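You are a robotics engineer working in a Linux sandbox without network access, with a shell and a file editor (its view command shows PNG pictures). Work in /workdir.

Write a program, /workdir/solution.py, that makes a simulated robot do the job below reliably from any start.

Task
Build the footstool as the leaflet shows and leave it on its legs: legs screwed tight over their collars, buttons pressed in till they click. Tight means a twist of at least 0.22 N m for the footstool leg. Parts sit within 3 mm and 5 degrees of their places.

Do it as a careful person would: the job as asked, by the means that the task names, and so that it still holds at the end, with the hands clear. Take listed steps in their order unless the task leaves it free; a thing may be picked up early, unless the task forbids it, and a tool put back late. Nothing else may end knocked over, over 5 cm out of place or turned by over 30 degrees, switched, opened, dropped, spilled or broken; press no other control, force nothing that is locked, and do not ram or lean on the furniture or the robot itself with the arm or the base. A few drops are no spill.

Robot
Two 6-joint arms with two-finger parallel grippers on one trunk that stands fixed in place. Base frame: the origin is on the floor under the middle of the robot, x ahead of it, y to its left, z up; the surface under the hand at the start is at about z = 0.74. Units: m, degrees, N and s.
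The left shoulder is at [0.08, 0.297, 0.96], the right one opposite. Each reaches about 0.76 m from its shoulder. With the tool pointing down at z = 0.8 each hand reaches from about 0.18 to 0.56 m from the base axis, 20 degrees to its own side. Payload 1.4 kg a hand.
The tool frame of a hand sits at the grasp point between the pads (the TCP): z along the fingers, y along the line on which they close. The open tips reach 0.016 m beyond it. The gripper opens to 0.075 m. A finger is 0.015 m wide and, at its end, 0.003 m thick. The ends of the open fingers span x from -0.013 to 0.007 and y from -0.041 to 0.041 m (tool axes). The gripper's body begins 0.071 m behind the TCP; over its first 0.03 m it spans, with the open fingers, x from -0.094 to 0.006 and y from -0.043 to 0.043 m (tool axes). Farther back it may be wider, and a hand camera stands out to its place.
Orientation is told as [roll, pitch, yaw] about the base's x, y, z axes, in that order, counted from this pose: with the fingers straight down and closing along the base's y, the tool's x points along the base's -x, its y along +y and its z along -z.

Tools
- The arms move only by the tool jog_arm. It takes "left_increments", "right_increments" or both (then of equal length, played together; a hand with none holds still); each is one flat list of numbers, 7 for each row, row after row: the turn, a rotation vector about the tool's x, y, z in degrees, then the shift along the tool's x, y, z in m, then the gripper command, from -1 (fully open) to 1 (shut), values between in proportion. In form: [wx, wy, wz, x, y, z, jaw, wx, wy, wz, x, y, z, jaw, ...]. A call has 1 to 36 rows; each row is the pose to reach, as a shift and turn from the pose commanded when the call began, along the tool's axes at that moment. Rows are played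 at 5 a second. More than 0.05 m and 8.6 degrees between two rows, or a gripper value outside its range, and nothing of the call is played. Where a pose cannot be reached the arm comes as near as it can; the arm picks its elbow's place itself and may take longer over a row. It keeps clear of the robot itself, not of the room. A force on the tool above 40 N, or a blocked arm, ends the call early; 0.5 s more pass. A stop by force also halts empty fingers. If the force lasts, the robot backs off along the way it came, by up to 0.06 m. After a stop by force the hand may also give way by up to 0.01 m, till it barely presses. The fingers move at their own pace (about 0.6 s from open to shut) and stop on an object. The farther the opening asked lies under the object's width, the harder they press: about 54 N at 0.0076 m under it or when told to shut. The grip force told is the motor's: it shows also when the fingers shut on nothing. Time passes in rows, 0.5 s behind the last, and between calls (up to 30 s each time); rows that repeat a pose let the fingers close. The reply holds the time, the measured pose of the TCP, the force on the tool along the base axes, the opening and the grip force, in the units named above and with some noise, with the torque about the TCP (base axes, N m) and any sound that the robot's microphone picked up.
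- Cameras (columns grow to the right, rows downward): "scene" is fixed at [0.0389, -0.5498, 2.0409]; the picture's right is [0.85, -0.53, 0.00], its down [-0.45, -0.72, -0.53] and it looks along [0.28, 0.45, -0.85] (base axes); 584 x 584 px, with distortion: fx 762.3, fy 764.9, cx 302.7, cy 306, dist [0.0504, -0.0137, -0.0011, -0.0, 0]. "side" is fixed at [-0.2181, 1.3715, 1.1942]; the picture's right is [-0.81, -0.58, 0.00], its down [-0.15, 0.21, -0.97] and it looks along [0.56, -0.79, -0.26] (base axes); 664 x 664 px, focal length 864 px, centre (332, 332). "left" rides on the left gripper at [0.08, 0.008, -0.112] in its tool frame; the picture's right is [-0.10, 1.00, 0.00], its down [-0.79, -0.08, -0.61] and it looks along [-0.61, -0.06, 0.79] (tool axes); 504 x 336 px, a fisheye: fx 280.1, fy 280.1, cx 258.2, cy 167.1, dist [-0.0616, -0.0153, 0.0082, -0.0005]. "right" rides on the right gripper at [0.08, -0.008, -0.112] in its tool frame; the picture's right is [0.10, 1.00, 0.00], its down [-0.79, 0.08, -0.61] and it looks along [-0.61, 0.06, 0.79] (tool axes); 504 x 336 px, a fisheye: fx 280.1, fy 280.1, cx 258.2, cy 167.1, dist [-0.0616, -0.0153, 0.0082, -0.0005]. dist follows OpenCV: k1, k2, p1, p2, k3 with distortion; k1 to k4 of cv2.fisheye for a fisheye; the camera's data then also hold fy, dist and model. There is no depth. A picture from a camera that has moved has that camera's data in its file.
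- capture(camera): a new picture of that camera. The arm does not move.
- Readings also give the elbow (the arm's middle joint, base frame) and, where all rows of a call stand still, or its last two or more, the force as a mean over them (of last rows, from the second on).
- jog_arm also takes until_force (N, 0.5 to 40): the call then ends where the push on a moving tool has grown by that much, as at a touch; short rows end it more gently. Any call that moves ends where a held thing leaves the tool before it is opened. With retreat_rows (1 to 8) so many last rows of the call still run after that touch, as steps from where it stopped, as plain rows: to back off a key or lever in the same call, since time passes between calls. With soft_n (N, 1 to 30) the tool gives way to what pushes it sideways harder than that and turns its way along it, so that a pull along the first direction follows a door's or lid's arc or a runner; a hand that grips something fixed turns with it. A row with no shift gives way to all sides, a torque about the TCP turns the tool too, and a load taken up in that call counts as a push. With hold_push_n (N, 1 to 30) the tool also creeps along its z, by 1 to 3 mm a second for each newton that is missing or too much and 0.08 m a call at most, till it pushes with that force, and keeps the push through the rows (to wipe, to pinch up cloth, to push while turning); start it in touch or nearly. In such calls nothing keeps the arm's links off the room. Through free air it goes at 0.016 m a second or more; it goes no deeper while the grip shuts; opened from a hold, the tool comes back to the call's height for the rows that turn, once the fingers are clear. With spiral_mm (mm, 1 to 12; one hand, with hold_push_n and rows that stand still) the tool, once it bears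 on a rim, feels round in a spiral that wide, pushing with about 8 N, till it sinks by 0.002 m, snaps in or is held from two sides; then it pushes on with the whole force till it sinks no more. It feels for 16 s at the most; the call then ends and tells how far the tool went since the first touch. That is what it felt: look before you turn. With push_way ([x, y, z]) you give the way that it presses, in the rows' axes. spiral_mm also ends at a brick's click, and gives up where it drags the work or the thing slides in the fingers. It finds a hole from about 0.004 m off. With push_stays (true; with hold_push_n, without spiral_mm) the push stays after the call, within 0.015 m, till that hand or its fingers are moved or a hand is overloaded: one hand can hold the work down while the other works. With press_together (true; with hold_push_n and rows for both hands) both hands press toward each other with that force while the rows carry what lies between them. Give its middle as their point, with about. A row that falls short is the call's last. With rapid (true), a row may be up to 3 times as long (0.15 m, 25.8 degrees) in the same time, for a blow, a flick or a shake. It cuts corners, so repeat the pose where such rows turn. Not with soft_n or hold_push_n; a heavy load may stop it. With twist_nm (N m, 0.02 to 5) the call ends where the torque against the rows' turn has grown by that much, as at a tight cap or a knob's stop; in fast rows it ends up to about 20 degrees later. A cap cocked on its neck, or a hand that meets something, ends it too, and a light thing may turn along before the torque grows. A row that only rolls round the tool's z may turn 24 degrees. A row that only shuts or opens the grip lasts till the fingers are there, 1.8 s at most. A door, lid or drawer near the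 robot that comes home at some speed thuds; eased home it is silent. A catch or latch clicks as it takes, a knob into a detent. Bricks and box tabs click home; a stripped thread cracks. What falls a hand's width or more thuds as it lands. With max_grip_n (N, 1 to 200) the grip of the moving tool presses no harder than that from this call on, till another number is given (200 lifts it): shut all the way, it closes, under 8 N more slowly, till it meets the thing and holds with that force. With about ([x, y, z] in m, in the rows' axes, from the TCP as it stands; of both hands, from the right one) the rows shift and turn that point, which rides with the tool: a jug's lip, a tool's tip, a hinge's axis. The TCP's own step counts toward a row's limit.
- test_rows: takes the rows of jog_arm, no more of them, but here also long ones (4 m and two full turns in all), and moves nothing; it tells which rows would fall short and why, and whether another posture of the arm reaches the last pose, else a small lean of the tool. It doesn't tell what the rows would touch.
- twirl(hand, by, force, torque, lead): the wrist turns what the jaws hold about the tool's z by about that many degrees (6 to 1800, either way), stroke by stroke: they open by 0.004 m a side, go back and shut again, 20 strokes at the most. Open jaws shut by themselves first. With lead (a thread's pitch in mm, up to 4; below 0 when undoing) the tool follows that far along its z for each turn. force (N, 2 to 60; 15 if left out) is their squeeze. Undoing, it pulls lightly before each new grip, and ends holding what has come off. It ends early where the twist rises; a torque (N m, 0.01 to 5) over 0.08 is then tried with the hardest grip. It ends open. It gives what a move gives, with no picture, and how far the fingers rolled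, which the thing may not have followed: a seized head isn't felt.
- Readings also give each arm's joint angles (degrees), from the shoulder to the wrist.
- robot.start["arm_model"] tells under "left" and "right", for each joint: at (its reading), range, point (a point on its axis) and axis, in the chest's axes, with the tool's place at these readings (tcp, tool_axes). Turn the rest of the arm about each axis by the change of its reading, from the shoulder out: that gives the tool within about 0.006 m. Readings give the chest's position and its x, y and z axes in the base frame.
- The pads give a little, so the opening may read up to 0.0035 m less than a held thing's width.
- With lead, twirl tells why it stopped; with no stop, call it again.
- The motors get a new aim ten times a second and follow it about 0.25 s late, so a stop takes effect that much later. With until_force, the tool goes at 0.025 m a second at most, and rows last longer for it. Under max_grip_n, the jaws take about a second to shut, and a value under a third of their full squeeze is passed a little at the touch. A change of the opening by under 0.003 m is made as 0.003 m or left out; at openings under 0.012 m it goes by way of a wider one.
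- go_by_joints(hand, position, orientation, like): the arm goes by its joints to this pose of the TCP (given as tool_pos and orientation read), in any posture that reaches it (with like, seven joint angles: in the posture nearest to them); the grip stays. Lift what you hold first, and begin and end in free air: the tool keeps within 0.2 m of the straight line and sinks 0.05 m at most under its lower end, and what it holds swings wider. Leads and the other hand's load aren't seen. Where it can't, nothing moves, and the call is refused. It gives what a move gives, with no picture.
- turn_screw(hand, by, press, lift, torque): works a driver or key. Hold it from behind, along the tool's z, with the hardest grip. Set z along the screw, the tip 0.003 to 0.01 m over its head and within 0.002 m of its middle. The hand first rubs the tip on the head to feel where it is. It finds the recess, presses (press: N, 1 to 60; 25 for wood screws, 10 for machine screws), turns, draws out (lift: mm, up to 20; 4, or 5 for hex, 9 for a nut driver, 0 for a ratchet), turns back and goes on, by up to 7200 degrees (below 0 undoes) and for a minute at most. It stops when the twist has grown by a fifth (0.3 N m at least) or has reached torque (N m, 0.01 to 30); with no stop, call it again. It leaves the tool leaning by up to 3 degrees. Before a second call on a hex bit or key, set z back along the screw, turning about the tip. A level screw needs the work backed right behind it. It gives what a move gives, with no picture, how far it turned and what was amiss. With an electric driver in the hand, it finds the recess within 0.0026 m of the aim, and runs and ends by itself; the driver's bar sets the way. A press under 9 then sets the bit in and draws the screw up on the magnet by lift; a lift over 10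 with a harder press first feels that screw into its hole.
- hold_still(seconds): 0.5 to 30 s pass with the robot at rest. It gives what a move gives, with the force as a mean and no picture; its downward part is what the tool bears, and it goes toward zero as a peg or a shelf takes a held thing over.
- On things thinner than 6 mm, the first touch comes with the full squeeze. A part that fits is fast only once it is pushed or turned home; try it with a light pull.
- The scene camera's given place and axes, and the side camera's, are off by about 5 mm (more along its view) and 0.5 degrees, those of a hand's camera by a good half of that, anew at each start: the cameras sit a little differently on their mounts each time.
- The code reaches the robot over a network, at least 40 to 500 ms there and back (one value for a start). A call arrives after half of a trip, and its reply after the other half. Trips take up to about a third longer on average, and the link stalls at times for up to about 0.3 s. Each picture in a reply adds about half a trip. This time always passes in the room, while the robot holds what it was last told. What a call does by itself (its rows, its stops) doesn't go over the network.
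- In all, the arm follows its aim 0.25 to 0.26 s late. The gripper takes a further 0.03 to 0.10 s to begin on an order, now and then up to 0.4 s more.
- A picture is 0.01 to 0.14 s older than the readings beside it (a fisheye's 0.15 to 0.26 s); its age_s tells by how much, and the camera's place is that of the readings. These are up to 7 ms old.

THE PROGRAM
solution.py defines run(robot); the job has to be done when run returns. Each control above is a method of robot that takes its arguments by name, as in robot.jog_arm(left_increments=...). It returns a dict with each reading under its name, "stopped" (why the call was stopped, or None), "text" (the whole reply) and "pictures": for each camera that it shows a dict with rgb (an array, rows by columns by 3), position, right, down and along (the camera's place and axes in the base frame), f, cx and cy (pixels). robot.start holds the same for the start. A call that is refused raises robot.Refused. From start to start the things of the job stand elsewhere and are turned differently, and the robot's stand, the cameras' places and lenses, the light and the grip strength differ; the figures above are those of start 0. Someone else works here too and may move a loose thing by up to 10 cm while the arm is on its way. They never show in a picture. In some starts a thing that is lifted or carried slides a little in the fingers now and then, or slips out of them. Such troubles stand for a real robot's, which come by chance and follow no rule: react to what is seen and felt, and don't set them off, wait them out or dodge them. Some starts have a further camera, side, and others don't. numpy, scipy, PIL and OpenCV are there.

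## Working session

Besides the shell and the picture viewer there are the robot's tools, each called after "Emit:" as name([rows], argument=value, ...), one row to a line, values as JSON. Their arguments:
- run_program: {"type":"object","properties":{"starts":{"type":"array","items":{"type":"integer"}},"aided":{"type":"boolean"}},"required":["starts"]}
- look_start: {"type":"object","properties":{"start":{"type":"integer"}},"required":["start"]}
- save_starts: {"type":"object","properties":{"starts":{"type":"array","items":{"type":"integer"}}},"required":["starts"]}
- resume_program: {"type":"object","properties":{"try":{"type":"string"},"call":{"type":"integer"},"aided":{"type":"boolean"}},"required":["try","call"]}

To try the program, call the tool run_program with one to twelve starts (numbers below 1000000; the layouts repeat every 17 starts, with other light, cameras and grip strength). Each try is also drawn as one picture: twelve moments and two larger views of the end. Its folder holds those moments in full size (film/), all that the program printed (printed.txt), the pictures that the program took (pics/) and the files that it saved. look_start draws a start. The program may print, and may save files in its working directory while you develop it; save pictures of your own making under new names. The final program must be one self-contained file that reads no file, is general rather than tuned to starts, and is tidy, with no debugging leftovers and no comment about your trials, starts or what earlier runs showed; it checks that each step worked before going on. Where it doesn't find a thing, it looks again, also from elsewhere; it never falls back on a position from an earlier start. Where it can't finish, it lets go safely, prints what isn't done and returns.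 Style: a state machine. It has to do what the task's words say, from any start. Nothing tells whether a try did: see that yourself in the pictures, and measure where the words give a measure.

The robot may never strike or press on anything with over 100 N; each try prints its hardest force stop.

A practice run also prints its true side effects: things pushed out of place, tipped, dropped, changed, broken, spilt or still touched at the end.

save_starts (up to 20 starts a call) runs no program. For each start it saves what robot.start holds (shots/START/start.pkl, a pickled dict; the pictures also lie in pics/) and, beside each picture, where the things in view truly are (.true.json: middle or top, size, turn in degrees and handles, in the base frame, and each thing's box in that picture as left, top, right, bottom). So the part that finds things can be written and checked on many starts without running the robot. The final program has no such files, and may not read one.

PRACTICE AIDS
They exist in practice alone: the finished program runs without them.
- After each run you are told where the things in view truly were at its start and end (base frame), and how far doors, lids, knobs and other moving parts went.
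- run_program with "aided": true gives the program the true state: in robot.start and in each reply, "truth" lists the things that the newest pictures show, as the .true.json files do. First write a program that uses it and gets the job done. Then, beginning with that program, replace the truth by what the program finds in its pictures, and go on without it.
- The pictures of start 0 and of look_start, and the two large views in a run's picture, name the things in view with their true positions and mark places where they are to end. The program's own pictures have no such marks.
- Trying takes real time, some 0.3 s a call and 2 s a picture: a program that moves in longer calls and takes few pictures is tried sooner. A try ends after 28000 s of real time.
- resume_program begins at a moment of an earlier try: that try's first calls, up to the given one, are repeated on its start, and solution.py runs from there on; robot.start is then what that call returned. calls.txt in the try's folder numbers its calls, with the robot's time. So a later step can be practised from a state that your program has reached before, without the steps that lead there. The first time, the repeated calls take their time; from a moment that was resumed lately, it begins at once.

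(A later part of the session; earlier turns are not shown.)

```bash
cd /workdir/dev; cat src/60_handle.py | sed -n 330,624p
```

```text
        arm = min(self.arms, key=lambda arm: start[arm].min())
        move = next(self.relays(part, start, self.free_spots(part, [arm], shunned), start), None)
        if move:
            self.shift(move)
        return bool(move)

    def drag(self, part):
        """Bear on a part that no hand can grasp and draw it to where one can. Tells whether that was called for."""
        if part.place[2] > TABLE + 0.1 or least(self.holds(part, part.pose)) < np.inf:
            return False
        R = np.vstack([ALL_ROUND @ ry(pitch) @ rz(roll)
                       for pitch, roll, _ in grid([40, 25, 0, -25, -50, -62, -70], [-90, 0, 90], [0]) * DEG])
        top, options = np.r_[part.place[:2], carry(part.pose, part.shape.corners)[:, 2].max()], []
        for way, stroke in zip(*strokes(part)):
            path = carry(part.pose, part.shape.skin) + np.linspace(0.3, 1, 6)[:, None, None] * way + 3 * MM * Z
            if room_around(path, np.zeros(1), self.world.bodies(part)).min() < MM:
                continue
            onward = least(self.holds(part, shifted(part.pose, way))) + 15 * norm(way)
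            hands = pose(top - 6 * MM * unit(stroke) + 0.016 * R[:, :, 2], R)
            for arm in self.arms * bool(onward < np.inf and self.world.table.distance(part.place + way) < -0.03):
                space, costs = Space(self.world, arm, [part], alone=True), onward + lean(hands)
                for T in (hands, shifted(hands, stroke / 2), shifted(hands, stroke), shifted(hands, 0.015 * Z)):
                    costs = costs + np.where(space.room(arm.reach(T), 0.0) > 4 * MM, stiff(arm, T), np.inf)
                options.append((costs.min(), arm, shifted(hands[costs.argmin()], -part.place), way, stroke))
        cost, arm, hand, way, stroke = min(options, key=lambda option: option[0], default=[np.inf] * 5)
        if cost == np.inf:
            return False
        print("drag", part, arm.side, "cost %.1f pitch %.0f" % (cost, lean(hand) / DEG), way)  # DEV
        self.travel(arm, Space(self.world, arm).way_off(shifted(hand, part.place + 0.01 * Z), 0.03, OPEN / 2), OPEN / 2)
        self.make_sure(arm, part)
        arm.glide(shifted(hand, part.place + 8 * MM * Z), 0.006, jaw=0.0)
        arm.settle(shifted(hand, part.place + 8 * MM * Z), 1.5 * MM)
        arm.burden_at = NIP
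        for T in (shifted(hand, part.place - MM * Z), shifted(hand, part.place - MM * Z + stroke)):
            arm.glide(T, 0.004, burden=3 * Z, free=False, partly=True)
        arm.glide(shifted(arm.pose, 0.015 * Z), burden=np.zeros(3), partly=True)
        self.world.put(part, None, shifted(part.pose, way), 2 * RESTING)
        self.rise(arm, 0.03)
        arm.grip(OPEN / 2)
        self.make_sure(arm, part)
        return True

    def pick(self, move):
        """Look at the part from close by, go to it, shut the fingers on it and lift it."""
        world, arm, part, grasps = self.world, move.arm, move.part, GRASPS[move.part.shape]
        low = part.place[2] < TABLE + 0.1
        bearing = 5 * MM * low if part.shape is PAD else 1.5 * MM * min(part.mishaps, 3)
        part.mishaps += 1
        hands = grasps.placed(move.grasp, part.pose)
        self.travel(arm, shifted(hands.entry, 0.012 * (1 - hands.back[2]) * Z), grasps.opening)
        self.make_sure(arm, part)
        self.close_in(arm, part.pose @ move.grasp.open, max(grasps.lift - 0.022, 0.016) * hands.back, bearing)
        if part.shape is BUTTON:
            if self.look(arm, part):
                arm.nudge(NIP, carry(part.pose @ move.grasp.open, NIP), MM)
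            elif part.misses:
                self.make_sure(arm, part)
        arm.move, arm.heard, before = move, [], part.pose
        if low or part.shape is not PAD:
            self.homes[part.shape] = before
        if part.shape is PAD:
            self.scoop(move, hands.back)
        arm.grip(0, max_grip_n=grasps.squeeze)
        print("grip", arm.opening, arm.reply[arm.side + "_grip_force"])  # DEV
        if abs(arm.opening + 1.5 * MM - move.width) > 4.5 * MM:
            world.put(part, None, before, RESTING)
            raise Trouble(f"the fingers missed the {part}")
        if np.allclose(move.grasp.open, move.grasp.shut):
            T = shifted(part.pose, -(inv(arm.pose) @ part.pose @ move.grasp.shut)[1, 3] * arm.pose[:3, 1])
        else:
            T = arm.pose @ inv(move.grasp.shut)
        world.put(part, arm, T, IN_HAND * (2.5 if part.shape is PAD else 1))
        arm.held, arm.burden_at = part, carry(part.local, grasps.centre)
        if part.shape in (LEG, BUTTON):
            arm.grip(0, max_grip_n=200)
        arm.gripped = arm.opening
        self.bear(arm, 0.8 * grasps.weight)
        arm.glide(shifted(arm.pose, 0.035 * Z), 0.012 * arm.pace(), burden=grasps.weight, partly=True)
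        print("lifted", gap(before, part.pose) / U6, arm.force, arm.gripped, arm.opening)  # DEV
        self.see_hold(arm)
        print("seen", gap(before, part.pose) / U6)  # DEV
        part.mishaps -= 1

    def bear(self, arm, burden):
        """Take up a weight or give it up, little by little, without moving."""
        rows = int(norm(burden - arm.burden) / 1.5)
        if rows:
            arm.follow([arm.posture] * rows, burden=burden, free=False, rest=0)

    def scoop(self, move, back):
        """With one finger under the pad's edge, tip the pad until it lies flat on that finger."""
        move.arm.burden_at = NIP
        move.part.local = tipping(PAD, move.part.pose, back) @ move.part.pose
        T = shifted(move.part.pose @ move.grasp.shut, -0.014 * Z - 0.008 * back)
        move.arm.glide(T, 0.006, burden=0.45 * GRASPS[PAD].weight, free=False, partly=True)

    def close_in(self, arm, T, off, bearing):
        """Take the open fingers to a grasp, taking aim once more this far short of it. They may bear on the table."""
        arm.glide(shifted(T, off))
        if unit(off)[2] > 0.7:
            arm.nudge(NIP, carry(T, NIP), 1.5 * MM)
        else:
            arm.settle(shifted(T, off), 1.5 * MM)
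        if bearing:
            self.lower(arm, bearing)
        arm.glide(shifted(arm.pose, arm.miss(T) @ unit(off) * unit(off) - bearing * Z), 0.008, free=False)
        if norm(arm.miss(T) @ T[:3, :3] * [1, 0.5, 1]) > 2 * MM:
            arm.glide(shifted(T, -bearing * Z), free=False)
        print("grasp miss", arm.miss(T) / MM)  # DEV

    def see_hold(self, arm, *others):
        """See how the part sits in the fingers, where it may have slid. Tells whether that could be seen."""
        part, world, down = arm.held, self.world, -Z
        if part.shape.taper:  # The fingers close in as it slides along its axis.
            low, high, wide, narrow = part.shape.taper
            slid = (arm.gripped - arm.opening) / 2 * (high - low) / (wide - narrow)
            down = down + part.pose[:3, 2] * part.pose[2, 2]
            if slid > 4 * MM:
                part.local, arm.gripped = part.local @ pose(-slid * Z), arm.opening
                world.doubt(part, 4 * SLID)
        self.look(arm, part, *others)
        match = self.view.seen.get(part, 0.6 if part in self.view.missed else 1)
        if match < 0.8:
            swung = arm.pose @ pose(NIP, ry(np.array([0, -14, 14, -30, 30]) * DEG)) @ shifted(part.local, -NIP)
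            sunk = np.arange(0, min(0.045, part.shape.radius) * norm(down) + MM, 0.008)
            guesses = np.vstack([shifted(swung, by * unit(down)) for by in sunk])
            world.find_again(self.view, part, guesses, 3 * SLID, match + 0.1)
            print("slid", match, self.view.seen.get(part), gap(inv(arm.move.grasp.shut), part.local) / U6, arm.opening)  # DEV
        return part not in self.view.missed

    def check_hold(self, arm, *bearer):
        """Make sure that the part is still held well, and that its bearer-to-be is there."""
        part = arm.held
        for _ in range(2):
            if self.see_hold(arm, *bearer) and all(self.view.seen.keys() & {one, *self.world.family(one)} for one in bearer):
                if bearer and norm(carry(inv(part.local), NIP) - carry(arm.move.grasp.shut, NIP)) > 0.022:
                    raise Trouble(f"the {part} has slid far in the fingers")
                return
        for one in self.view.missed.intersection(bearer):
            one.misses += 1
        raise Trouble(f"the {part} or its place is not seen as expected")

    def present_grasp(self, arm):
        return arm.move.grasp.at(inv(arm.move.grasp.shut @ arm.held.local))

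    def best_turn(self, arm, T, aim="fitted"):
        """Of the poses in which the held part looks as at this one, the one that the hand reaches best."""
        part, grasps = arm.held, GRASPS[arm.held.shape]
        present, planned = self.present_grasp(arm), arm.move.grasp
        for grasp in [present] + [planned] * bool(norm(gap(present.shut, planned.shut)[3:]) < 8 * DEG):
            turned = grasp.at(grasps.turns)
            costs = grasps.cramped(Space(self.world, arm, alone=True), turned, T, aim)
            costs += 0.1 * np.nan_to_num(np.abs(arm.reach(T @ turned.shut) - arm.posture)[:, 5])
            if np.isfinite(costs.min()):
                return T @ grasps.turns[costs.argmin()]
        raise Trouble(f"as it sits in the hand, the {part} cannot be brought to {np.round(T[:3, 3], 3)}")

    def put_down(self, arm, T):
        """Stand the held part on the table. A hand that holds it from one side lets the far side touch first."""
        part, T = arm.held, self.best_turn(arm, T, "put")
        back = GRASPS[part.shape].placed(self.present_grasp(arm), T).back
        landing = tipping(part.shape, T, back) @ T
        self.travel(arm, shifted(landing, 0.03 * Z) @ inv(part.local))
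        seen = self.see_hold(arm)
        if seen:
            above = shifted(landing, (0.008 + 0.04 * part.shape.radius) * Z)
            arm.glide(above @ inv(part.local), 0.012 * arm.pace(), partly=True)
        height = np.inf
        while 1.5 * MM < part.place[2] - landing[2, 3] < height - 2.5 * MM:
            height = part.place[2] - landing[2, 3]
            self.lower(arm, min(height + MM, 0.012))
        print("put down", gap(landing, part.pose) / U6, arm.force)  # DEV
        if seen and part.place[2] - landing[2, 3] > 0.011 + 0.01 * part.mishaps:
            self.last_known.append(T[:3, 3] * [1, 1, 0] + TABLE * Z)
            raise Trouble(f"something lies in the way of the {part}")
        T = moved(T, gap(landing, part.pose) * [1, 1, 0, 0, 0, 1])
        if GRASPS[part.shape].bulky:
            self.let_down(arm, T, back)
        else:
            self.release(arm, None, T, TOPPLED.spread if lean(T) > 20 * DEG else RESTING)

    def let_down(self, arm, T, back):
        """Tip a bulky part into its resting pose as far as the hand can go along, and let it sink the rest."""
        part, grasps = arm.held, GRASPS[arm.held.shape]
        hands = grasps.placed(self.present_grasp(arm), T)
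        self.bear(arm, 0.3 * grasps.weight)
        arc = arm.reach(np.array([tipping(part.shape, T, back, angle) for angle in np.linspace(TIP, 0, 14)]) @ hands.shut)
        count = int(np.cumprod(Space(self.world, arm).room(arc, grasps.opening, load=False) > 0).sum())
        arm.follow([arm.posture, *arc[1:count]], burden=np.zeros(3), free=False)
        print("let down", count, gap(T, part.pose) / U6, arm.force)  # DEV
        arm.held = None
        self.world.put(part, None, T, RESTING * [2, 2, 2, 1, 1, 1])
        for opening in np.linspace(arm.opening, grasps.opening, 4)[1:]:
            arm.grip(opening)
        arm.glide(shifted(arm.pose, arm.miss(hands.open)), 0.005, free=False, partly=True)
        arm.glide(shifted(arm.pose, 0.025 * back), 0.008, free=False, partly=True)
        arm.glide(hands.entry, 0.008, free=False, partly=True)
        self.make_sure(arm, part)
        print("released", gap(T, part.pose) / U6, true_button(arm))  # DEV

    def hover(self, arm, bearer, seat, off):
        """Bring the held part's lowest point exactly this far off its seat, going by what the camera shows."""
        part = arm.held
        T = shifted(bearer.pose @ seat, off) @ inv(part.local)
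        arm.glide(T, 0.006)
        arm.settle(T, point=carry(part.local, part.shape.foot))
        self.check_hold(arm, bearer)
        print("in hand", part.local[:3, 3] / MM, "lean %.1f" % (lean(part.pose) / DEG), gap(bearer.pose @ seat, part.pose)[:3] / MM, true_button(arm))  # DEV
        arm.nudge(carry(part.local, part.shape.foot), carry(bearer.pose @ seat, part.shape.foot) + off)

    def lower(self, arm, by):
        arm.glide(shifted(arm.pose, -by * Z), 0.003, free=False, partly=True)

    def feel_in(self, arm, T, rim):
        """Bear lightly on the rim and rub across the hole till the part sinks. Tells whether it has."""
        part = arm.held
        goal = carry(T, part.shape.foot) + (rim - 6 * MM) * Z
        self.lower(arm, carry(part.pose, part.shape.foot)[2] - goal[2])
        beyond, last = 0.0, np.zeros(3)
        for strokes_left in range(7)[::-1]:
            way = goal - carry(part.pose, part.shape.foot)
            print("  feel", -way / MM, arm.force, true_button(arm))  # DEV
            beyond = min(beyond + 2.5 * MM, 0.011) if norm(way - last) < 1.5 * MM else 5 * MM
            if way[2] > -2.5 * MM or norm(way[:2]) > 0.012 or not strokes_left:
                return way[2] > -2.5 * MM and norm(way[:2]) < 5 * MM
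            ahead, last = unit((way + self.dice.normal(0, 0.4 * MM, 3)) * [1, 1, 0]), way
            stroke = np.arange(0, norm(way[:2]) + beyond, 1.5 * MM)[:, None] * ahead + way * Z
            arm.follow(arm.reach(shifted(arm.pose, stroke)), free=False)

    def rub(self, arm, start, along, width, has_sunk):
        """Zigzag the hand about a pose, quickly along one way and slowly across it, till the held part has sunk."""
        phases = np.linspace(0, 2 * np.pi, 71)[1:, None]
        path = 0.7 * width * np.sin(10 * phases) * along + width * np.sin(phases) * cross(Z, unit(along))
        for piece in np.split(path, 5):
            if not has_sunk():
                arm.follow(arm.reach(shifted(start, piece)), free=False)

    def press(self, arm, point, forces):
        """Bear down at a point of the hand, harder and harder till there is a click. Gives its height under that load."""
        T, arm.burden_at = arm.pose, point
        for force in forces:
            if not arm.clicked():
                arm.follow([arm.reach(T)] * 2, burden=force * Z, free=False)
                print("  press", force, arm.miss(T) / MM, arm.force, true_button(arm))  # DEV
        height = carry(arm.pose, point)[2]
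        arm.follow([arm.posture] * 2, burden=np.zeros(3), free=False, rest=0)
        return height

    def sink(self, arm, T, rim, rest):
        """Lower a part that has passed its rim; a button is pushed on. Tells whether it went well down."""
        part = arm.held
        self.lower(arm, part.place[2] - T[2, 3] - rest)
        print("lowered", gap(T, part.pose) / U6, arm.force, true_button(arm))  # DEV
        if part.shape is BUTTON:
            return self.press(arm, carry(part.local, -0.008 * Z), [10]) + 0.008 < T[2, 3] + 4.5 * MM or arm.clicked()
        return part.place[2] < T[2, 3] + rim - 4.5 * MM

    def insert(self, arm, bearer, seat, rim, rest=0.0):
        """Lower the held part past a rim this high over its seat, down to where it comes to rest, and let go."""
        part, world = arm.held, self.world
        seat = inv(bearer.pose) @ self.best_turn(arm, bearer.pose @ seat)
        outward = unit(((bearer.pose @ seat)[:3, 3] - ROOT[arm.side]) * [1, 1, 0])
        self.travel(arm, shifted(bearer.pose @ seat, (rim + 0.02) * Z) @ inv(part.local))
        world.doubt(bearer, SETTLED * (bearer.shape is FOOTSTOOL))
        self.check_hold(arm, bearer)
        for nearer, width in np.array([[0, 0], [1.2, 0], [0, 4], [1.2, 5], [-1, 6]]) * MM:
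            self.hover(arm, bearer, seat, (rim + 3.5 * MM) * Z - nearer * outward)
            T = bearer.pose @ seat
            sunk = self.feel_in(arm, T, rim)
            if width and not sunk:
                level = part.place[2] - 3 * MM
                start = pose([*T[:2, 3], level], T[:3, :3]) @ inv(part.local)
                self.rub(arm, start, 2 * outward, width, lambda: part.place[2] < level)
                print("rubbed")  # DEV
                sunk = self.feel_in(arm, T, rim)
            world.doubt(bearer, SETTLED if bearer.shape is FOOTSTOOL else 0.5 * NUDGED)
            if (sunk or part.shape is BUTTON and arm.clicked()) and self.sink(arm, T, rim, rest):
                return self.release(arm, bearer, shifted(T, rest * Z), SEATED)
            world.doubt(part, SLID)
            arm.glide(shifted(arm.pose, 0.01 * Z), partly=True)
        raise Trouble(f"the {part} does not go in")

    def release(self, arm, bearer, T, spread):
        """Open the fingers and draw them off; the part stays at this pose, give or take."""
        self.bear(arm, np.zeros(3))
        arm.follow([arm.posture], burden=np.zeros(3), free=False, rest=0)
        part, arm.held = arm.held, None
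        self.world.put(part, bearer, T, spread)
        seat = part.local
        arm.grip(arm.opening + 0.014)
        self.rise(arm, GRASPS[part.shape].lift)
        if not self.is_there(arm, part) or bearer and norm((part.local - seat)[:2, 3]) > 3 * MM:
            self.lose(part)
            raise Trouble(f"the {part} did not stay where it was put")
        print("released", gap(T, part.pose) / U6, true_button(arm))  # DEV
```

```bash
cd /workdir/dev; cat src/90_job.py
```

```text
# ---------------------------------------------------------------- the job

STATES = ("survey", "clear_bench", "collars", "draw_near", "legs", "turn_over", "slats", "pad", "buttons")
LEAFLET = {"collars": "putting the collars on", "legs": "screwing the legs on", "turn_over": "standing the stool up",
           "slats": "laying the slats in", "pad": "fitting the pad", "buttons": "pressing the buttons in"}


class Job(Handler):
    """The state machine. Each state does one step, checks it, and names the state that comes next."""

    PATIENCE, STEPS = 8, 150

    def run(self, state="survey"):
        for _ in range(self.STEPS):
            if state == "done" or self.setbacks > self.PATIENCE:
                break
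            checkpoint(self, state)  # DEV
            try:
                if self.setbacks:
                    self.recover()
                if state != "survey":
                    self.take_stock()
                state, self.setbacks = getattr(self, "state_" + state)(), 0
            except self.troubles as trouble:
                print(f"{state}: {trouble}")
                isinstance(trouble, Trouble) or print(traceback.format_exc())  # DEV
                self.setbacks += 1
        self.stand_back()
        self.report(state)

    def stand_back(self):
        """Put down whatever is still held and take the hands clear."""
        for self.setbacks in (1, self.PATIENCE):
            with suppress(*self.troubles):
                self.recover()
        for arm in self.arms * 2:
            with suppress(*self.troubles):
                self.park(arm)

    def report(self, state):
        silent = sum(not button.fast for button in self.world.fitted(BUTTON))
        if state != "done":
            print("Not done:", ", ".join(LEAFLET[name] for name in STATES[STATES.index(state):] if name in LEAFLET))
        elif silent:
            print(f"Not done: {silent} of the buttons did not click.")
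        else:
            print("The footstool is built.")

    @property
    def frame(self):
        return self.loose(next(shape for shape in (FRAME, STOOL, FOOTSTOOL) if self.world.kit[shape]))[0]

    def loose(self, shape):
        """The parts of a shape that are still to be fitted; they are searched for if none is known."""
        if all(part.bearer for part in self.world.of(shape)):
            self.search(shape)
        parts = [part for part in self.world.of(shape) if part.bearer is None]
        if not parts:
            raise Trouble(f"no further {shape.name} is to be seen")
        return parts

    def next_seat(self, shape, bearer):
        """The farthest seat for this shape that is still empty."""
        return max(self.world.open_seats(shape), default=None,
                   key=lambda seat: min(norm((bearer.pose @ seat)[:3, 3] - root) for root in ROOT.values()))

    def recover(self):
        """Empty the hands and draw them off."""
        for arm in self.arms:
            for way in (self.put_back, self.put_back, self.let_go_here):
                try:
                    if self.still_holds(arm):
                        arm.held.mishaps += 1
                        way(arm)
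                except self.troubles as trouble:
                    print(f"recover: {trouble}")
            if Space(self.world, arm).room(arm.posture[None], arm.opening)[0] < 0.015:
                arm.follow([arm.posture], burden=np.zeros(3), free=False, rest=0)
                arm.grip(max(arm.jaw, arm.opening + 0.01))
                self.rise(arm, 0.05)

    def still_holds(self, arm):
        if arm.held:
            arm.grip(0)
        if arm.held and arm.opening < 0.012:
            part, arm.held, arm.burden = arm.held, None, np.zeros(3)
            self.lose(part)
        return bool(arm.held)

    def put_back(self, arm):
        """Put the held part down on a free spot, or else about where it was taken from."""
        part, home = arm.held, self.homes[arm.held.shape]
        with suppress(Trouble):
            self.rise(arm, 0.02)
        if part.shape.radius < 0.1:
            lies = {BUTTON: [*TOPPLED.poses, *UPTURNED.poses], LEG: FALLEN.poses[::4], SLAT: FLAT.poses[::4]}.get(part.shape, [])
            stops = list(islice(self.free_spots(part, [arm]), 20 * (part.shape is not BUTTON)))
            for spot in islice(self.free_spots(part, [arm], size=part.shape.radius), 12):
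                stops += [shifted(T, [*spot[:2, 3], TABLE]) for T in lies]
        else:
            stops = [moved(home, self.dice.normal(0, by, 6) * [1, 1, 0, 0, 0, 8]) for by in np.linspace(0, 0.04, 40)]
            skins = np.array([carry(T, part.shape.skin) for T in stops])
            stops = np.array(stops)[room_around(skins, np.zeros(1), Space(self.world, arm).bodies) > 4 * MM]
        self.put_down(arm, next((T for T in stops if self.can_put(arm, T)), home))

    def can_put(self, arm, T):
        try:
            self.best_turn(arm, T, "put")
        except Trouble:
            return False
        return True

    def let_go_here(self, arm):
        """Lower the held part till it rests on whatever is below it, and open the fingers little by little."""
        part, height = arm.held, np.inf
        with suppress(Trouble):
            while arm.pose[2, 3] < height - 4 * MM:
                height = arm.pose[2, 3]
                self.lower(arm, 0.012)
            self.bear(arm, np.zeros(3))
        arm.held, arm.burden = None, np.zeros(3)
        self.lose(part)
        for opening in np.linspace(arm.opening, GRASPS[part.shape].opening, 4)[1:]:
            arm.grip(opening)
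        arm.glide(arm.pose @ pose(0.05 * Z), 0.006, free=False, partly=True)

    def take_stock(self):
        """Find again whatever has not been where it was expected."""
        for part in [part for part in self.world.parts if part.misses > 1 and (part.bearer is None or part.shape is BUTTON)]:
            self.lose(part)
        if self.last_known:
            self.search(*KIT)

    def state_survey(self):
        self.survey()
        self.loose(FRAME)
        return "clear_bench"

    def state_clear_bench(self):
        """Make room round the frame: the slats wait on the pad, the buttons farther off."""
        world, frame, pad = self.world, self.frame, self.loose(PAD)[0]
        bench = [obstacle(cone(-1, 1, 0.24, 0.24, frame.place))]
        for button in world.of(BUTTON):
            on_collar = any(norm((button.place - collar.place)[:2]) < 0.036 for collar in world.of(COLLAR))
            if (on_collar or norm(button.place - frame.place) < 0.24) and self.put_aside(button, bench):
                return "clear_bench"
        for slat in world.of(SLAT):
            near = norm(slat.place - frame.place) < 0.24
            if slat.place[2] < pad.place[2] and (self.lay_on(pad, slat) or self.drag(slat) or near and self.put_aside(slat, bench)):
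                return "clear_bench"
        return "collars"

    def lay_on(self, pad, slat):
        """Lay a slat on the pad, well away from the frame. Tells whether that could be done."""
        start, moves = self.holds(slat, slat.pose), []
        lengthwise = pose(grid([-0.05, 0, 0.05], [-0.075, 0, 0.075], [0.028]), rz(np.pi / 2))
        for stop in pad.pose @ np.vstack([lengthwise, pose(grid(np.linspace(-0.1, 0.1, 6), [0], [0.028]))]):
            if room_around(carry(stop, SLAT.skin)[None], np.zeros(1), self.world.bodies(pad, slat))[0] > 0.03:
                move = self.link(slat, start, self.holds(slat, stop, "put", start))
                crowding = 5 * ramp(norm(stop[:3, 3] - self.frame.place), 0.38, 0.2)
                moves.append(move._replace(cost=move.cost + crowding, stop=stop))
        move = cheapest(moves)
        if np.isfinite(move.cost):
            self.shift(move)
        return np.isfinite(move.cost)

    def state_collars(self):
        frame = self.frame
        seat = self.next_seat(COLLAR, frame)
        if seat is None:
            return "draw_near"
        arm = self.fetch(self.loose(COLLAR), frame.pose @ seat)
        self.insert(arm, frame, seat, 0.0195)
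        return "collars"

    def state_draw_near(self):
        move = Siting(self, self.frame).for_screwing()
        if move:
            self.shift(move)
        return "clear_bench" if move else "legs"

    def state_legs(self):
        frame = self.frame
        for leg in self.world.fitted(LEG):
            if not leg.fast:
                Screwing(self, leg).run()
                return "legs"
        seat = self.next_seat(LEG, frame)
        if seat is None:
            self.world.unite(frame, STOOL)
            return "turn_over"
        legs = self.loose(LEG)
        fallen = [leg for leg in legs if lean(leg.pose) > 20 * DEG and self.setbacks < 3]
        arm = self.fetch(fallen or legs, frame.pose @ seat)
        self.insert(arm, frame, seat, 0.012, 4.5 * MM)
        return "legs"

    def state_turn_over(self):
        siting, upright = Siting(self, self.frame), lean(self.frame.pose) < 3 * DEG
        move = siting.on_its_legs(self.loose(PAD)[0])
        if upright and not move:
            print("rest", siting.rest_of_job(self.frame.pose), np.diff(siting.detail, prepend=0))  # DEV
            return "slats"
        if not move or self.setbacks == 3 and not upright:
            move = siting.on_its_side() or move
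        if not move:
            raise Trouble("there is no room to turn the stool over")
        self.shift(move)
        return "turn_over"

    def state_slats(self):
        stool = self.frame
        seat = self.next_seat(SLAT, stool)
        if seat is None:
            return "pad"
        arm = self.fetch(self.loose(SLAT), stool.pose @ seat)
        self.insert(arm, stool, seat, 0.012)
        return "slats"

    def state_pad(self):
        stool, pad = self.frame, self.loose(PAD)[0]
        goal = stool.pose @ SEATS[PAD][0]
        if is_seated(pad, stool):
            self.world.put(pad, stool, pose([*pad.place[:2], goal[2, 3]], rz(heading(pad.pose))), SEATED)
            self.world.unite(pad, FOOTSTOOL)
            return "buttons"
        move = Siting(self, pad).for_fitting(goal)
        if not move and self.plan(pad, goal).cost == np.inf:
            move = Siting(self, stool).on_its_legs(pad, anyhow=True)
        if move:
            self.shift(move)
        else:
            Padding(self, self.fetch([pad], goal), stool).run()
        return "pad"

    def state_buttons(self):
        stool = self.frame
        for button in self.world.fitted(BUTTON):
            if not button.fast and button.presses < 3:
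                self.thumb(button)
                return "buttons"
        seat = self.next_seat(BUTTON, stool)
        if seat is None:
            return "done"
        arm = self.fetch(self.loose(BUTTON), stool.pose @ seat)
        button = arm.held
        self.insert(arm, stool, seat, 0.011)
        button.fast = arm.clicked()
        return "buttons"

    def thumb(self, button):
        """Press a button that stands in its hole home with the shut fingertips."""
        R = np.vstack([ALL_ROUND @ ry(pitch * DEG) for pitch in PITCHES])
        hands = pose(button.place + 0.011 * Z - R @ NIP, R)
        costs = {arm: stiff(arm, shifted(hands, 0.03 * Z)) + stiff(arm, hands) + lean(hands) for arm in self.arms}
        arm = min(self.arms, key=lambda arm: costs[arm].min())
        hand = inv(button.pose) @ hands[costs[arm].argmin()]
        self.travel(arm, shifted(button.pose @ hand, 0.03 * Z), 0.0)
        self.world.doubt(button.bearer, SETTLED)
        self.make_sure(arm, button)
        arm.glide(shifted(button.pose @ hand, 5 * MM * Z))
        arm.nudge(NIP, button.place, MM)
        arm.heard = []
        self.lower(arm, 7 * MM)
        self.press(arm, NIP - 0.007 * Z, (10, 16, 22, 27))
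        button.fast, button.presses = arm.clicked(), button.presses + 1
        self.rise(arm, 0.03)


def run(robot):
    Job(robot).run()
```

```bash
cd /workdir/dev; cat src/50_plan.py src/55_scout.py
```

```text
# ---------------------------------------------------------------- keeping clear

# Balls that fill the robot's parts, in mm: x, y, z, radius. A finger's y counts from its inner face.
FINGER_BALLS = np.array([
    [-5.5, 1.7, -14.4, 1.7], [0, 1.7, -14.4, 1.7], [5.5, 1.7, -14.4, 1.7], [-5, 2.5, -4, 2.5], [3, 2.5, -4, 2.5],
    [11, 2.5, -4, 2.5], [-4, 3.3, 5, 3.3], [7, 3.3, 5, 3.3], [18, 3.3, 5, 3.3], [-3, 4.5, 16, 4.5],
    [11, 4.5, 16, 4.5], [25, 4.5, 16, 4.5], [0, 7, 29, 7], [15, 7, 29, 7], [30, 7, 29, 7],
    [3, 10, 44, 10], [21, 10, 44, 10], [40, 10, 46, 10], [4, 13, 61, 13], [27, 13, 62, 13],
    [50, 13, 63, 13], [70, 10, 66, 10], [87, 7, 69, 7]]) * MM
HAND_BALLS = np.vstack([
    np.c_[grid([8, 44, 80], [-30, 0, 30], [86]), np.full(9, 17)],
    [[44, 0, 120, 38], [44, 0, 166, 42], [-5, 0, 128, 12], [-28, 0, 126, 10], [-50, 0, 124, 10],
     [-70, 0, 122, 12], [-87, 8, 120, 19], [-87, -8, 120, 19]]]) * MM
LINK_BALLS = (
    (1, np.array([[0, 0, z, 50] for z in (70, 135, 200, 264)]) * MM),
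    (2, np.array([[x, 0, 60, 42] for x in (20, 65, 110, 155, 200, 245)]) * MM),
    (3, np.array([[62, 0, -74, 40], [40, 0, -30, 35]]) * MM))
LINK_COUNT = sum(len(balls) for _, balls in LINK_BALLS)
PLATFORM = Shape("platform", None, [block([-0.3, 0.169], both(0.45), [0.808, 0.866])], [np.zeros((0, 10))])
PARKED = {side: np.array([70 * sign, -10, 22, -20, 0, 0]) * DEG for side, sign in SIDE.items()}
SWEEP = np.array([0.5, 0.4, 0.3, 0.2, 0.15, 0.1])
FAR = 0.06


def arm_balls(arm, postures, opening):
    """Middles of the balls that fill the arm, for each posture, and their radii; fingers first."""
    T, places, _, links = chain(arm.side, postures)
    finger = FINGER_BALLS + [0, opening / 2, 0, 0]
    groups = [(T[:, :3, :3], T[:, :3, 3], np.vstack([finger, finger * [1, -1, 1, 1], HAND_BALLS]))]
    groups += [(links[:, j], places[:, j], balls) for j, balls in LINK_BALLS]
    middles = [balls[:, :3] @ R.transpose(0, 2, 1) + p[:, None] for R, p, balls in groups]
    return carry(arm.errors.stand(), np.hstack(middles)), np.concatenate([g[2][:, 3] for g in groups])


def room_around(middles, radii, bodies):
    """For each set of balls, how near it comes to any of the bodies; FAR at most."""
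    room = np.full(middles.shape[:2], FAR)
    radii = np.broadcast_to(radii, room.shape)
    low, high = middles.min(1) - radii.max() - FAR, middles.max(1) + radii.max() + FAR
    for shape, T in bodies:
        corners = carry(T, shape.corners)
        least, most = corners.min(0), corners.max(0)
        sets = np.flatnonzero(np.all((low < most) & (high > least), 1))
        if len(sets):
            apart = np.maximum(least - middles[sets], middles[sets] - most).max(-1) - radii[sets]
            i, j = np.nonzero(apart < room[sets])
            i = sets[i]
            room[i, j] = np.minimum(room[i, j], shape.distance(carry(inv(T), middles[i, j])) - radii[i, j])
    return room.min(1)


def from_segment(points, a, b):
    share = np.clip(np.sum((points - a) * (b - a), -1) / (norm(b - a) ** 2 + 1e-12), 0, 1)
    return norm(points - a - share[..., None] * (b - a))


def ways_off(arm, T):
    """Straight ways by which a hand may leave a pose, the more natural ones first."""
    inward, ahead, back = unit((ROOT[arm.side] - T[:3, 3]) * [1, 1, 0]), T[:3, 0], T[:3, 2]
    return unit(np.array([Z, Z + back, back, Z + inward, back - ahead, back + ahead, 0.2 * Z - ahead]))


class Space:
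    """The room that one arm has, with everything else standing still."""

    def __init__(self, world, arm, but=(), alone=False):
        self.arm, self.other, self.burden = arm, None, (arm.burden, arm.burden_at)
        self.bodies = world.bodies(*but, *(part for item in (arm, *but) for part in world.family(item))) + world.fixtures
        if not alone:
            other = next(a for a in world.arms if a is not arm)
            self.other = arm_balls(other, other.posture[None], other.opening)
        self.load = np.vstack([np.zeros((0, 3))] + [carry(inv(arm.pose) @ part.pose, part.shape.skin)
                                                    for part in world.family(arm)])
        # The pad is carried nearly level, or its weight turns it in the fingers.
        self.up = arm.held.local[:3, 2] if arm.held and arm.held.shape is PAD else None

    def room(self, postures, opening, load=True):
        """How near the arm, and what it carries, comes to anything in each posture."""
        reached = self.arm.room(postures, *self.burden * load) > 1.5 * DEG
        if load and self.up is not None:
            tilts = np.arccos(self.arm.hand_at(np.vstack([postures, self.arm.posture]))[:, 2, :3] @ (0.9999 * self.up))
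            reached &= tilts[:-1] < max(tilts[-1], 20 * DEG) + 4 * DEG
        room = np.full(len(postures), -1.0)
        if reached.any():
            middles, radii = arm_balls(self.arm, postures[reached], opening)
            apart = middles[..., 2] - TABLE
            if load and len(self.load):
                T = self.arm.hand_at(postures[reached])
                points = self.load @ T[:, :3, :3].transpose(0, 2, 1) + T[:, None, :3, 3]
                own = [(cdist(a, b[-LINK_COUNT:]) - radii[-LINK_COUNT:]).min(1) for a, b in zip(points, middles)]
                apart = np.hstack([np.minimum(points[..., 2] - TABLE, np.add(own, 0.017)), apart])
                middles, radii = np.hstack([points, middles]), np.r_[np.zeros(len(self.load)), radii]
            for end in (ROOT[self.arm.side] - 0.09 * Z, middles[:, 3 - LINK_COUNT, None]):
                own = from_segment(middles[:, :-LINK_COUNT], ROOT[self.arm.side], end) - 0.06
                apart[:, :-LINK_COUNT] = np.minimum(apart[:, :-LINK_COUNT], own)
            if self.other:
                between = cdist(middles.reshape(-1, 3), self.other[0][0]) - self.other[1] - 0.015
                apart = np.minimum(apart, between.min(1).reshape(apart.shape))
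            room[reached] = np.minimum(room_around(middles, radii, self.bodies), (apart - radii).min(1))
        return room

    def way_off(self, T, by, opening):
        """The pose this far from a given one whose straight way leaves the most room."""
        ways = by * ways_off(self.arm, T)
        rooms = [self.room(self.arm.reach(shifted(T, np.linspace(0.2, 1, 5)[:, None] * way)), opening) for way in ways]
        best = np.argmax([room.min() + 0.2 * room.mean() - 0.7 * MM * i for i, room in enumerate(rooms)])
        if rooms[best].min() > -1:
            return shifted(T, ways[best])
        return self.way_off(T, by / 2, opening) if by > 0.015 else T

    def snag(self, a, b, opening, caution):
        """Where the way by the joints fails to keep its distance, if anywhere; less is asked near an end that has less."""
        postures = np.linspace(a, b, int(np.abs(b - a) @ SWEEP / 0.02) + 3)
        places, room = forward(self.arm.side, postures)[:, :3, 3], self.room(postures, opening)
        asked = (room[[0, -1]] - 3 * MM + 0.15 * cdist(places, places[[0, -1]])).min(1)
        spare = room - np.minimum(asked, caution * np.minimum(asked, 0.022))
        return postures[spare.argmin()] if spare.min() < 0 else None

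    def leads(self, posture, opening):
        """Postures by way of which the arm may get clear from this one."""
        arm, T = self.arm, self.arm.hand_at(posture)
        leads = np.vstack([arm.reach(shifted(T, by * ways_off(arm, T))) for by in (0.04, 0.08, 0.13)]
                          + [posture - np.eye(6)[1] * raised * DEG for raised in (12, 24, 40)])
        return leads[self.room(leads, opening) > np.clip(0.7 * self.room(posture[None], opening), 0, 0.022)]

    def waypoints(self, start, goal, opening, dice):
        """Free postures round about the straight way and above it."""
        arm, count = self.arm, 600
        shares = dice.choice([0, 0, 0.25, 0.5, 0.75, 1, 1], (count, 6))
        nodes = start + np.where(dice.random((count, 6)) < 0.7, shares[:, :1], shares) * (goal - start)
        nodes[::5, 1:] += dice.random((count // 5, 1)) * (PARKED[arm.side] - nodes[::5])[:, 1:]
        nodes += dice.uniform(0.1, 1.2, (count, 1)) * dice.normal([0, -14, -15, 0, 0, 0], [20, 20, 20, 25, 10, 20], (count, 6)) * DEG
        if len(self.load):
            T = arm.hand_at(nodes)
            if self.up is not None:
                T[:, :3, :3] = Rotation.from_rotvec(cross(T[:, :3, :3] @ self.up, 0.9 * Z)).as_matrix() @ T[:, :3, :3]
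            lowest = (T[:, 2, :3] @ self.load.T).min(1) + T[:, 2, 3]
            nodes = arm.reach(shifted(T, np.maximum(TABLE + dice.uniform(0.04, 0.11, count) - lowest, 0)[:, None] * Z))
        return nodes[self.room(nodes, opening) > 0.026][:130]

    def route(self, start, goal, opening):
        """Postures that lead to the goal without touching anything, with narrower margins if need be."""
        zero = self.arm.errors.values[Errors.ZERO]
        start = np.clip(start, JOINT_LOW + zero + 4 * DEG, JOINT_HIGH + zero - 2 * DEG)
        if self.snag(start, goal, opening, 1) is None:
            return [goal]
        dice = np.random.default_rng(0)
        ends = np.vstack([start, goal, self.leads(start, opening), self.leads(goal, opening)])
        for caution in (1, 0.5):
            way = self.shortest(np.vstack([ends, self.waypoints(start, goal, opening, dice)]), opening, caution)
            if way:
                return way
        raise Trouble(f"the {self.arm.side} arm finds no free way")

    def shortest(self, nodes, opening, caution):
        """A free way from the first posture to the second by the others. Legs that pass near a snag are shunned."""
        places, points = forward(self.arm.side, nodes)[:, :3, 3] * [1, 1, 1.6], nodes * SWEEP
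        lengths = cdist(places, places) + 0.12 * cdist(nodes, nodes) + 0.03
        untested = np.ones(lengths.shape, bool)
        for _ in range(200):
            before = dijkstra(lengths, indices=0, return_predecessors=True)[1]
            way = [1]
            while way[0] > 0:
                way.insert(0, before[way[0]])
            if way[0] < 0:
                break
            for a, b in zip(way, way[1:]):
                snag = self.snag(nodes[a], nodes[b], opening, caution) if untested[a, b] else None
                untested[a, b] = False
                if snag is not None:
                    lengths[a, b] = lengths[b, a] = np.inf
                    lengths += 0.3 * untested * np.exp(-(from_segment(snag * SWEEP, points, points[:, None]) / 0.07) ** 2)
                    break
            else:
                return list(nodes[way[1:]])
        return None


# ---------------------------------------------------------------- looking around

# Hand poses from which the whole table is seen: x, y, z, roll, pitch, yaw.
LOOKOUTS = {
    "right": [(0.32, -0.12, 0.97, 0, 0, 15), (0.42, -0.02, 0.95, -10, -5, 80), (0.5, -0.16, 0.96, 8, -25, 15),
              (0.42, -0.1, 0.96, 14, 5, -65), (0.4, -0.33, 0.97, 6, -3, -90), (0.25, -0.35, 0.98, 5, 8, 0),
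              (0.42, -0.45, 0.96, -12, 5, 75), (0.49, -0.27, 0.95, -22, 0, 90)],
    "left": [(0.32, 0.08, 0.97, 0, 0, -25), (0.4, 0, 0.95, 8, 0, -85), (0.49, 0.1, 0.96, -8, -25, -35),
             (0.41, 0.36, 0.98, 12, 8, -95), (0.25, 0.33, 0.98, -5, 8, -5), (0.43, 0.16, 0.96, -14, 5, 70),
             (0.4, 0.46, 0.98, -8, -5, 85), (0.28, 0.58, 0.98, 12, 0, 10)]}
ALL_ROUND = rz(np.arange(0, 360, 15) * DEG)
NUDGED = np.r_[MM, MM, 0, 0, 0, 0.5 * DEG]
SETTLED = np.r_[1.5 * MM, 1.5 * MM, 0.5 * MM, 0.2 * DEG, 0.2 * DEG, 0.7 * DEG]
SLID = np.r_[[MM] * 3, [2 * DEG] * 3]


def lookouts(arm):
    return [pose(row[:3], Rotation.from_euler("xyz", row[3:], degrees=True).as_matrix())
            for row in LOOKOUTS[arm.side]]


def stiff(arm, T, *burden):
    """A cost for hand poses near the joints' limits; infinite out of reach."""
    room = arm.room(arm.reach(T), *burden)
    return np.where(room > 1.6 * DEG, np.exp(-np.abs(room) / (10 * DEG)) + 6 * ramp(room, 6 * DEG, 0), np.inf)


class Scout:
    """Moves the hands about and keeps the world up to date with what their cameras show."""

    def __init__(self, robot):
        self.arms = [Arm(robot, side) for side in LOOKOUTS]
        self.world = World(self.arms)
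        self.dice = np.random.default_rng(0)
        self.last_known, self.homes = [], {}
        self.troubles, self.setbacks = (Trouble, ValueError, robot.Refused), 0

    def survey(self):
        """Look over the table from well above it; learn the arms' errors and find the parts."""
        world, views = self.world, []
        self.arms[1].swing(PARKED[self.arms[1].side], jaw=OPEN)
        for arm in self.arms:
            own = []
            for T in lookouts(arm):
                arm.swing(inverse(arm.side, T), jaw=OPEN)
                own.append(arm.look())
            arm.swing(PARKED[arm.side])
            find_mount(arm, own)
            world.enter(arm.errors)
            views += own
        calibrate(world.belief, views)
        search = Search(world, views)
        search.find_table()
        for shapes in ((FRAME, RACK), (FRAME, RACK, PAD, SLAT, LEG)):
            search.find(*shapes, least=0.62)
            for view in views:
                world.observe(view)
        search.find_fixtures()
        search.find_all()

    def look(self, arm, *wanted):
        """Take a picture. Tells whether it shows the wanted parts, if need be a little off their places."""
        world = self.world
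        self.view = arm.look()
        before = keep_view(self, arm)  # DEV
        for holder in self.arms:
            if holder.held:
                world.doubt(holder.held, 0.25 * SLID)
        world.observe(self.view)
        for part in wanted:
            if part in self.view.missed:
                world.doubt(part, 5 * (NUDGED if part.bearer is None else SLID))
                world.match(self.view, part)
        for part in [part for part in self.view.missed if part.bearer is None and part.shape.radius > 0.1]:
            if world.find_again(self.view, part, [part.pose], RESTING * [3, 3, 1, 1, 1, 2], 0.85):
                print("  found again", part)  # DEV
        log_view(self, arm, before)  # DEV
        return self.view.seen.keys() >= set(wanted)

    def park(self, arm):
        if norm(arm.posture - PARKED[arm.side]) > 12 * DEG:
            self.go(arm, PARKED[arm.side])

    def go(self, arm, posture, opening=None, **options):
        if arm.room(posture) <= 1.5 * DEG:
            raise Trouble(f"the {arm.side} arm cannot reach its goal")
        route = Space(self.world, arm).route(arm.posture, posture, max(arm.opening, opening or 0))
        arm.swing(*route, jaw=opening, pace=arm.pace(), **options)

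    def travel(self, arm, T, opening=None, **options):
        """Take a hand to a pose by a free way; the other arm, if idle, gets out of the way first."""
        for other in self.arms:
            if other is not arm and not other.held:
                self.park(other)
        self.go(arm, arm.reach(T), opening, **options)

    def rise(self, arm, by):
        arm.glide(Space(self.world, arm).way_off(arm.pose, by, arm.opening))

    def vantage(self, point, distance, earlier=(), slant=0.0):
        """A hand and a free pose from which its camera sees a point, unlike the earlier poses."""
        R = np.vstack([ALL_ROUND @ ry(pitch * DEG) for pitch in (10, -10, -30, -45, -60, -75)])
        T = np.vstack([pose(point + (distance + more) * R[:, :, 2], R) for more in (0, 0.05, 0.1, 0.16)])
        costs = 1.5 * (lean(T) - slant) ** 2 + 10 * norm(T[:, :3, 3] - point) + 0.2 * self.dice.random(len(T))
        for other in earlier:
            costs += 2 * ramp(norm((T - other) @ [-0.08, 0, 0.112, 1]), 0.16, 0)
        options = []
        for arm in (arm for arm in self.arms if not arm.held):
            postures = arm.reach(T)
            space = Space(self.world, arm, alone=not any(a.held for a in self.arms))
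            free = space.room(postures, OPEN) > 0.03
            total = np.where(free, costs + stiff(arm, T) + 0.25 * norm(postures - arm.posture), np.inf)
            options.append((total.min(), arm, T[total.argmin()]))
        cost, arm, T = min(options, key=lambda option: option[0])
        if not np.isfinite(cost):
            raise Trouble(f"no hand can look at {np.round(point, 2)}")
        return arm, T

    def is_there(self, arm, part):
        """Look at a part. A button does not stand out on the pad; it is there unless its hole shows."""
        return self.look(arm, part) or part in self.world.fitted(BUTTON) and part not in self.view.missed

    def make_sure(self, arm, part):
        if not self.is_there(arm, part):
            self.lose(part)
            raise Trouble(f"the {part} is not where it should be")

    def inspect(self, part, distance):
        arm, T = self.vantage(part.place, distance)
        self.travel(arm, T, OPEN)
        self.make_sure(arm, part)

    def lose(self, part):
        print("lost sight of the", part)
        self.last_known.append(part.place * [1, 1, 0] + TABLE * Z)
        self.world.lose(part)

    def search_poses(self):
        """Where to look from: round the places where things were lost, then over the whole table."""
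        for point in self.last_known[::-1]:
            earlier = []
            for _ in range(3):
                arm, T = self.vantage(point, 0.22, earlier)
                earlier.append(T)
                yield arm, T
        for arm in self.arms:
            for T in lookouts(arm):
                T = moved(T, self.dice.normal(0, 1, 6) * [0.02, 0.03, 0, 0.05, 0.05, 0.1])
                if Space(self.world, arm, alone=True).room(arm.reach(T[None]), OPEN)[0] > 0.03:
                    yield arm, T

    def search(self, *shapes):
        """Look until no part of these shapes is missing, or there is nowhere left to look from."""
        views = []
        for arm, T in self.search_poses():
            self.travel(arm, T, OPEN)
            self.look(arm)
            views.append(self.view)
            self.world.find_seated(self.view)
            if len(views) > 1:
                Search(self.world, views[-5:], LIES + ODD_LIES).find_all(max(0.68, 0.9 - 0.04 * len(views)))
            if not any(map(self.world.missing, shapes)):
                break
        self.last_known = []
```

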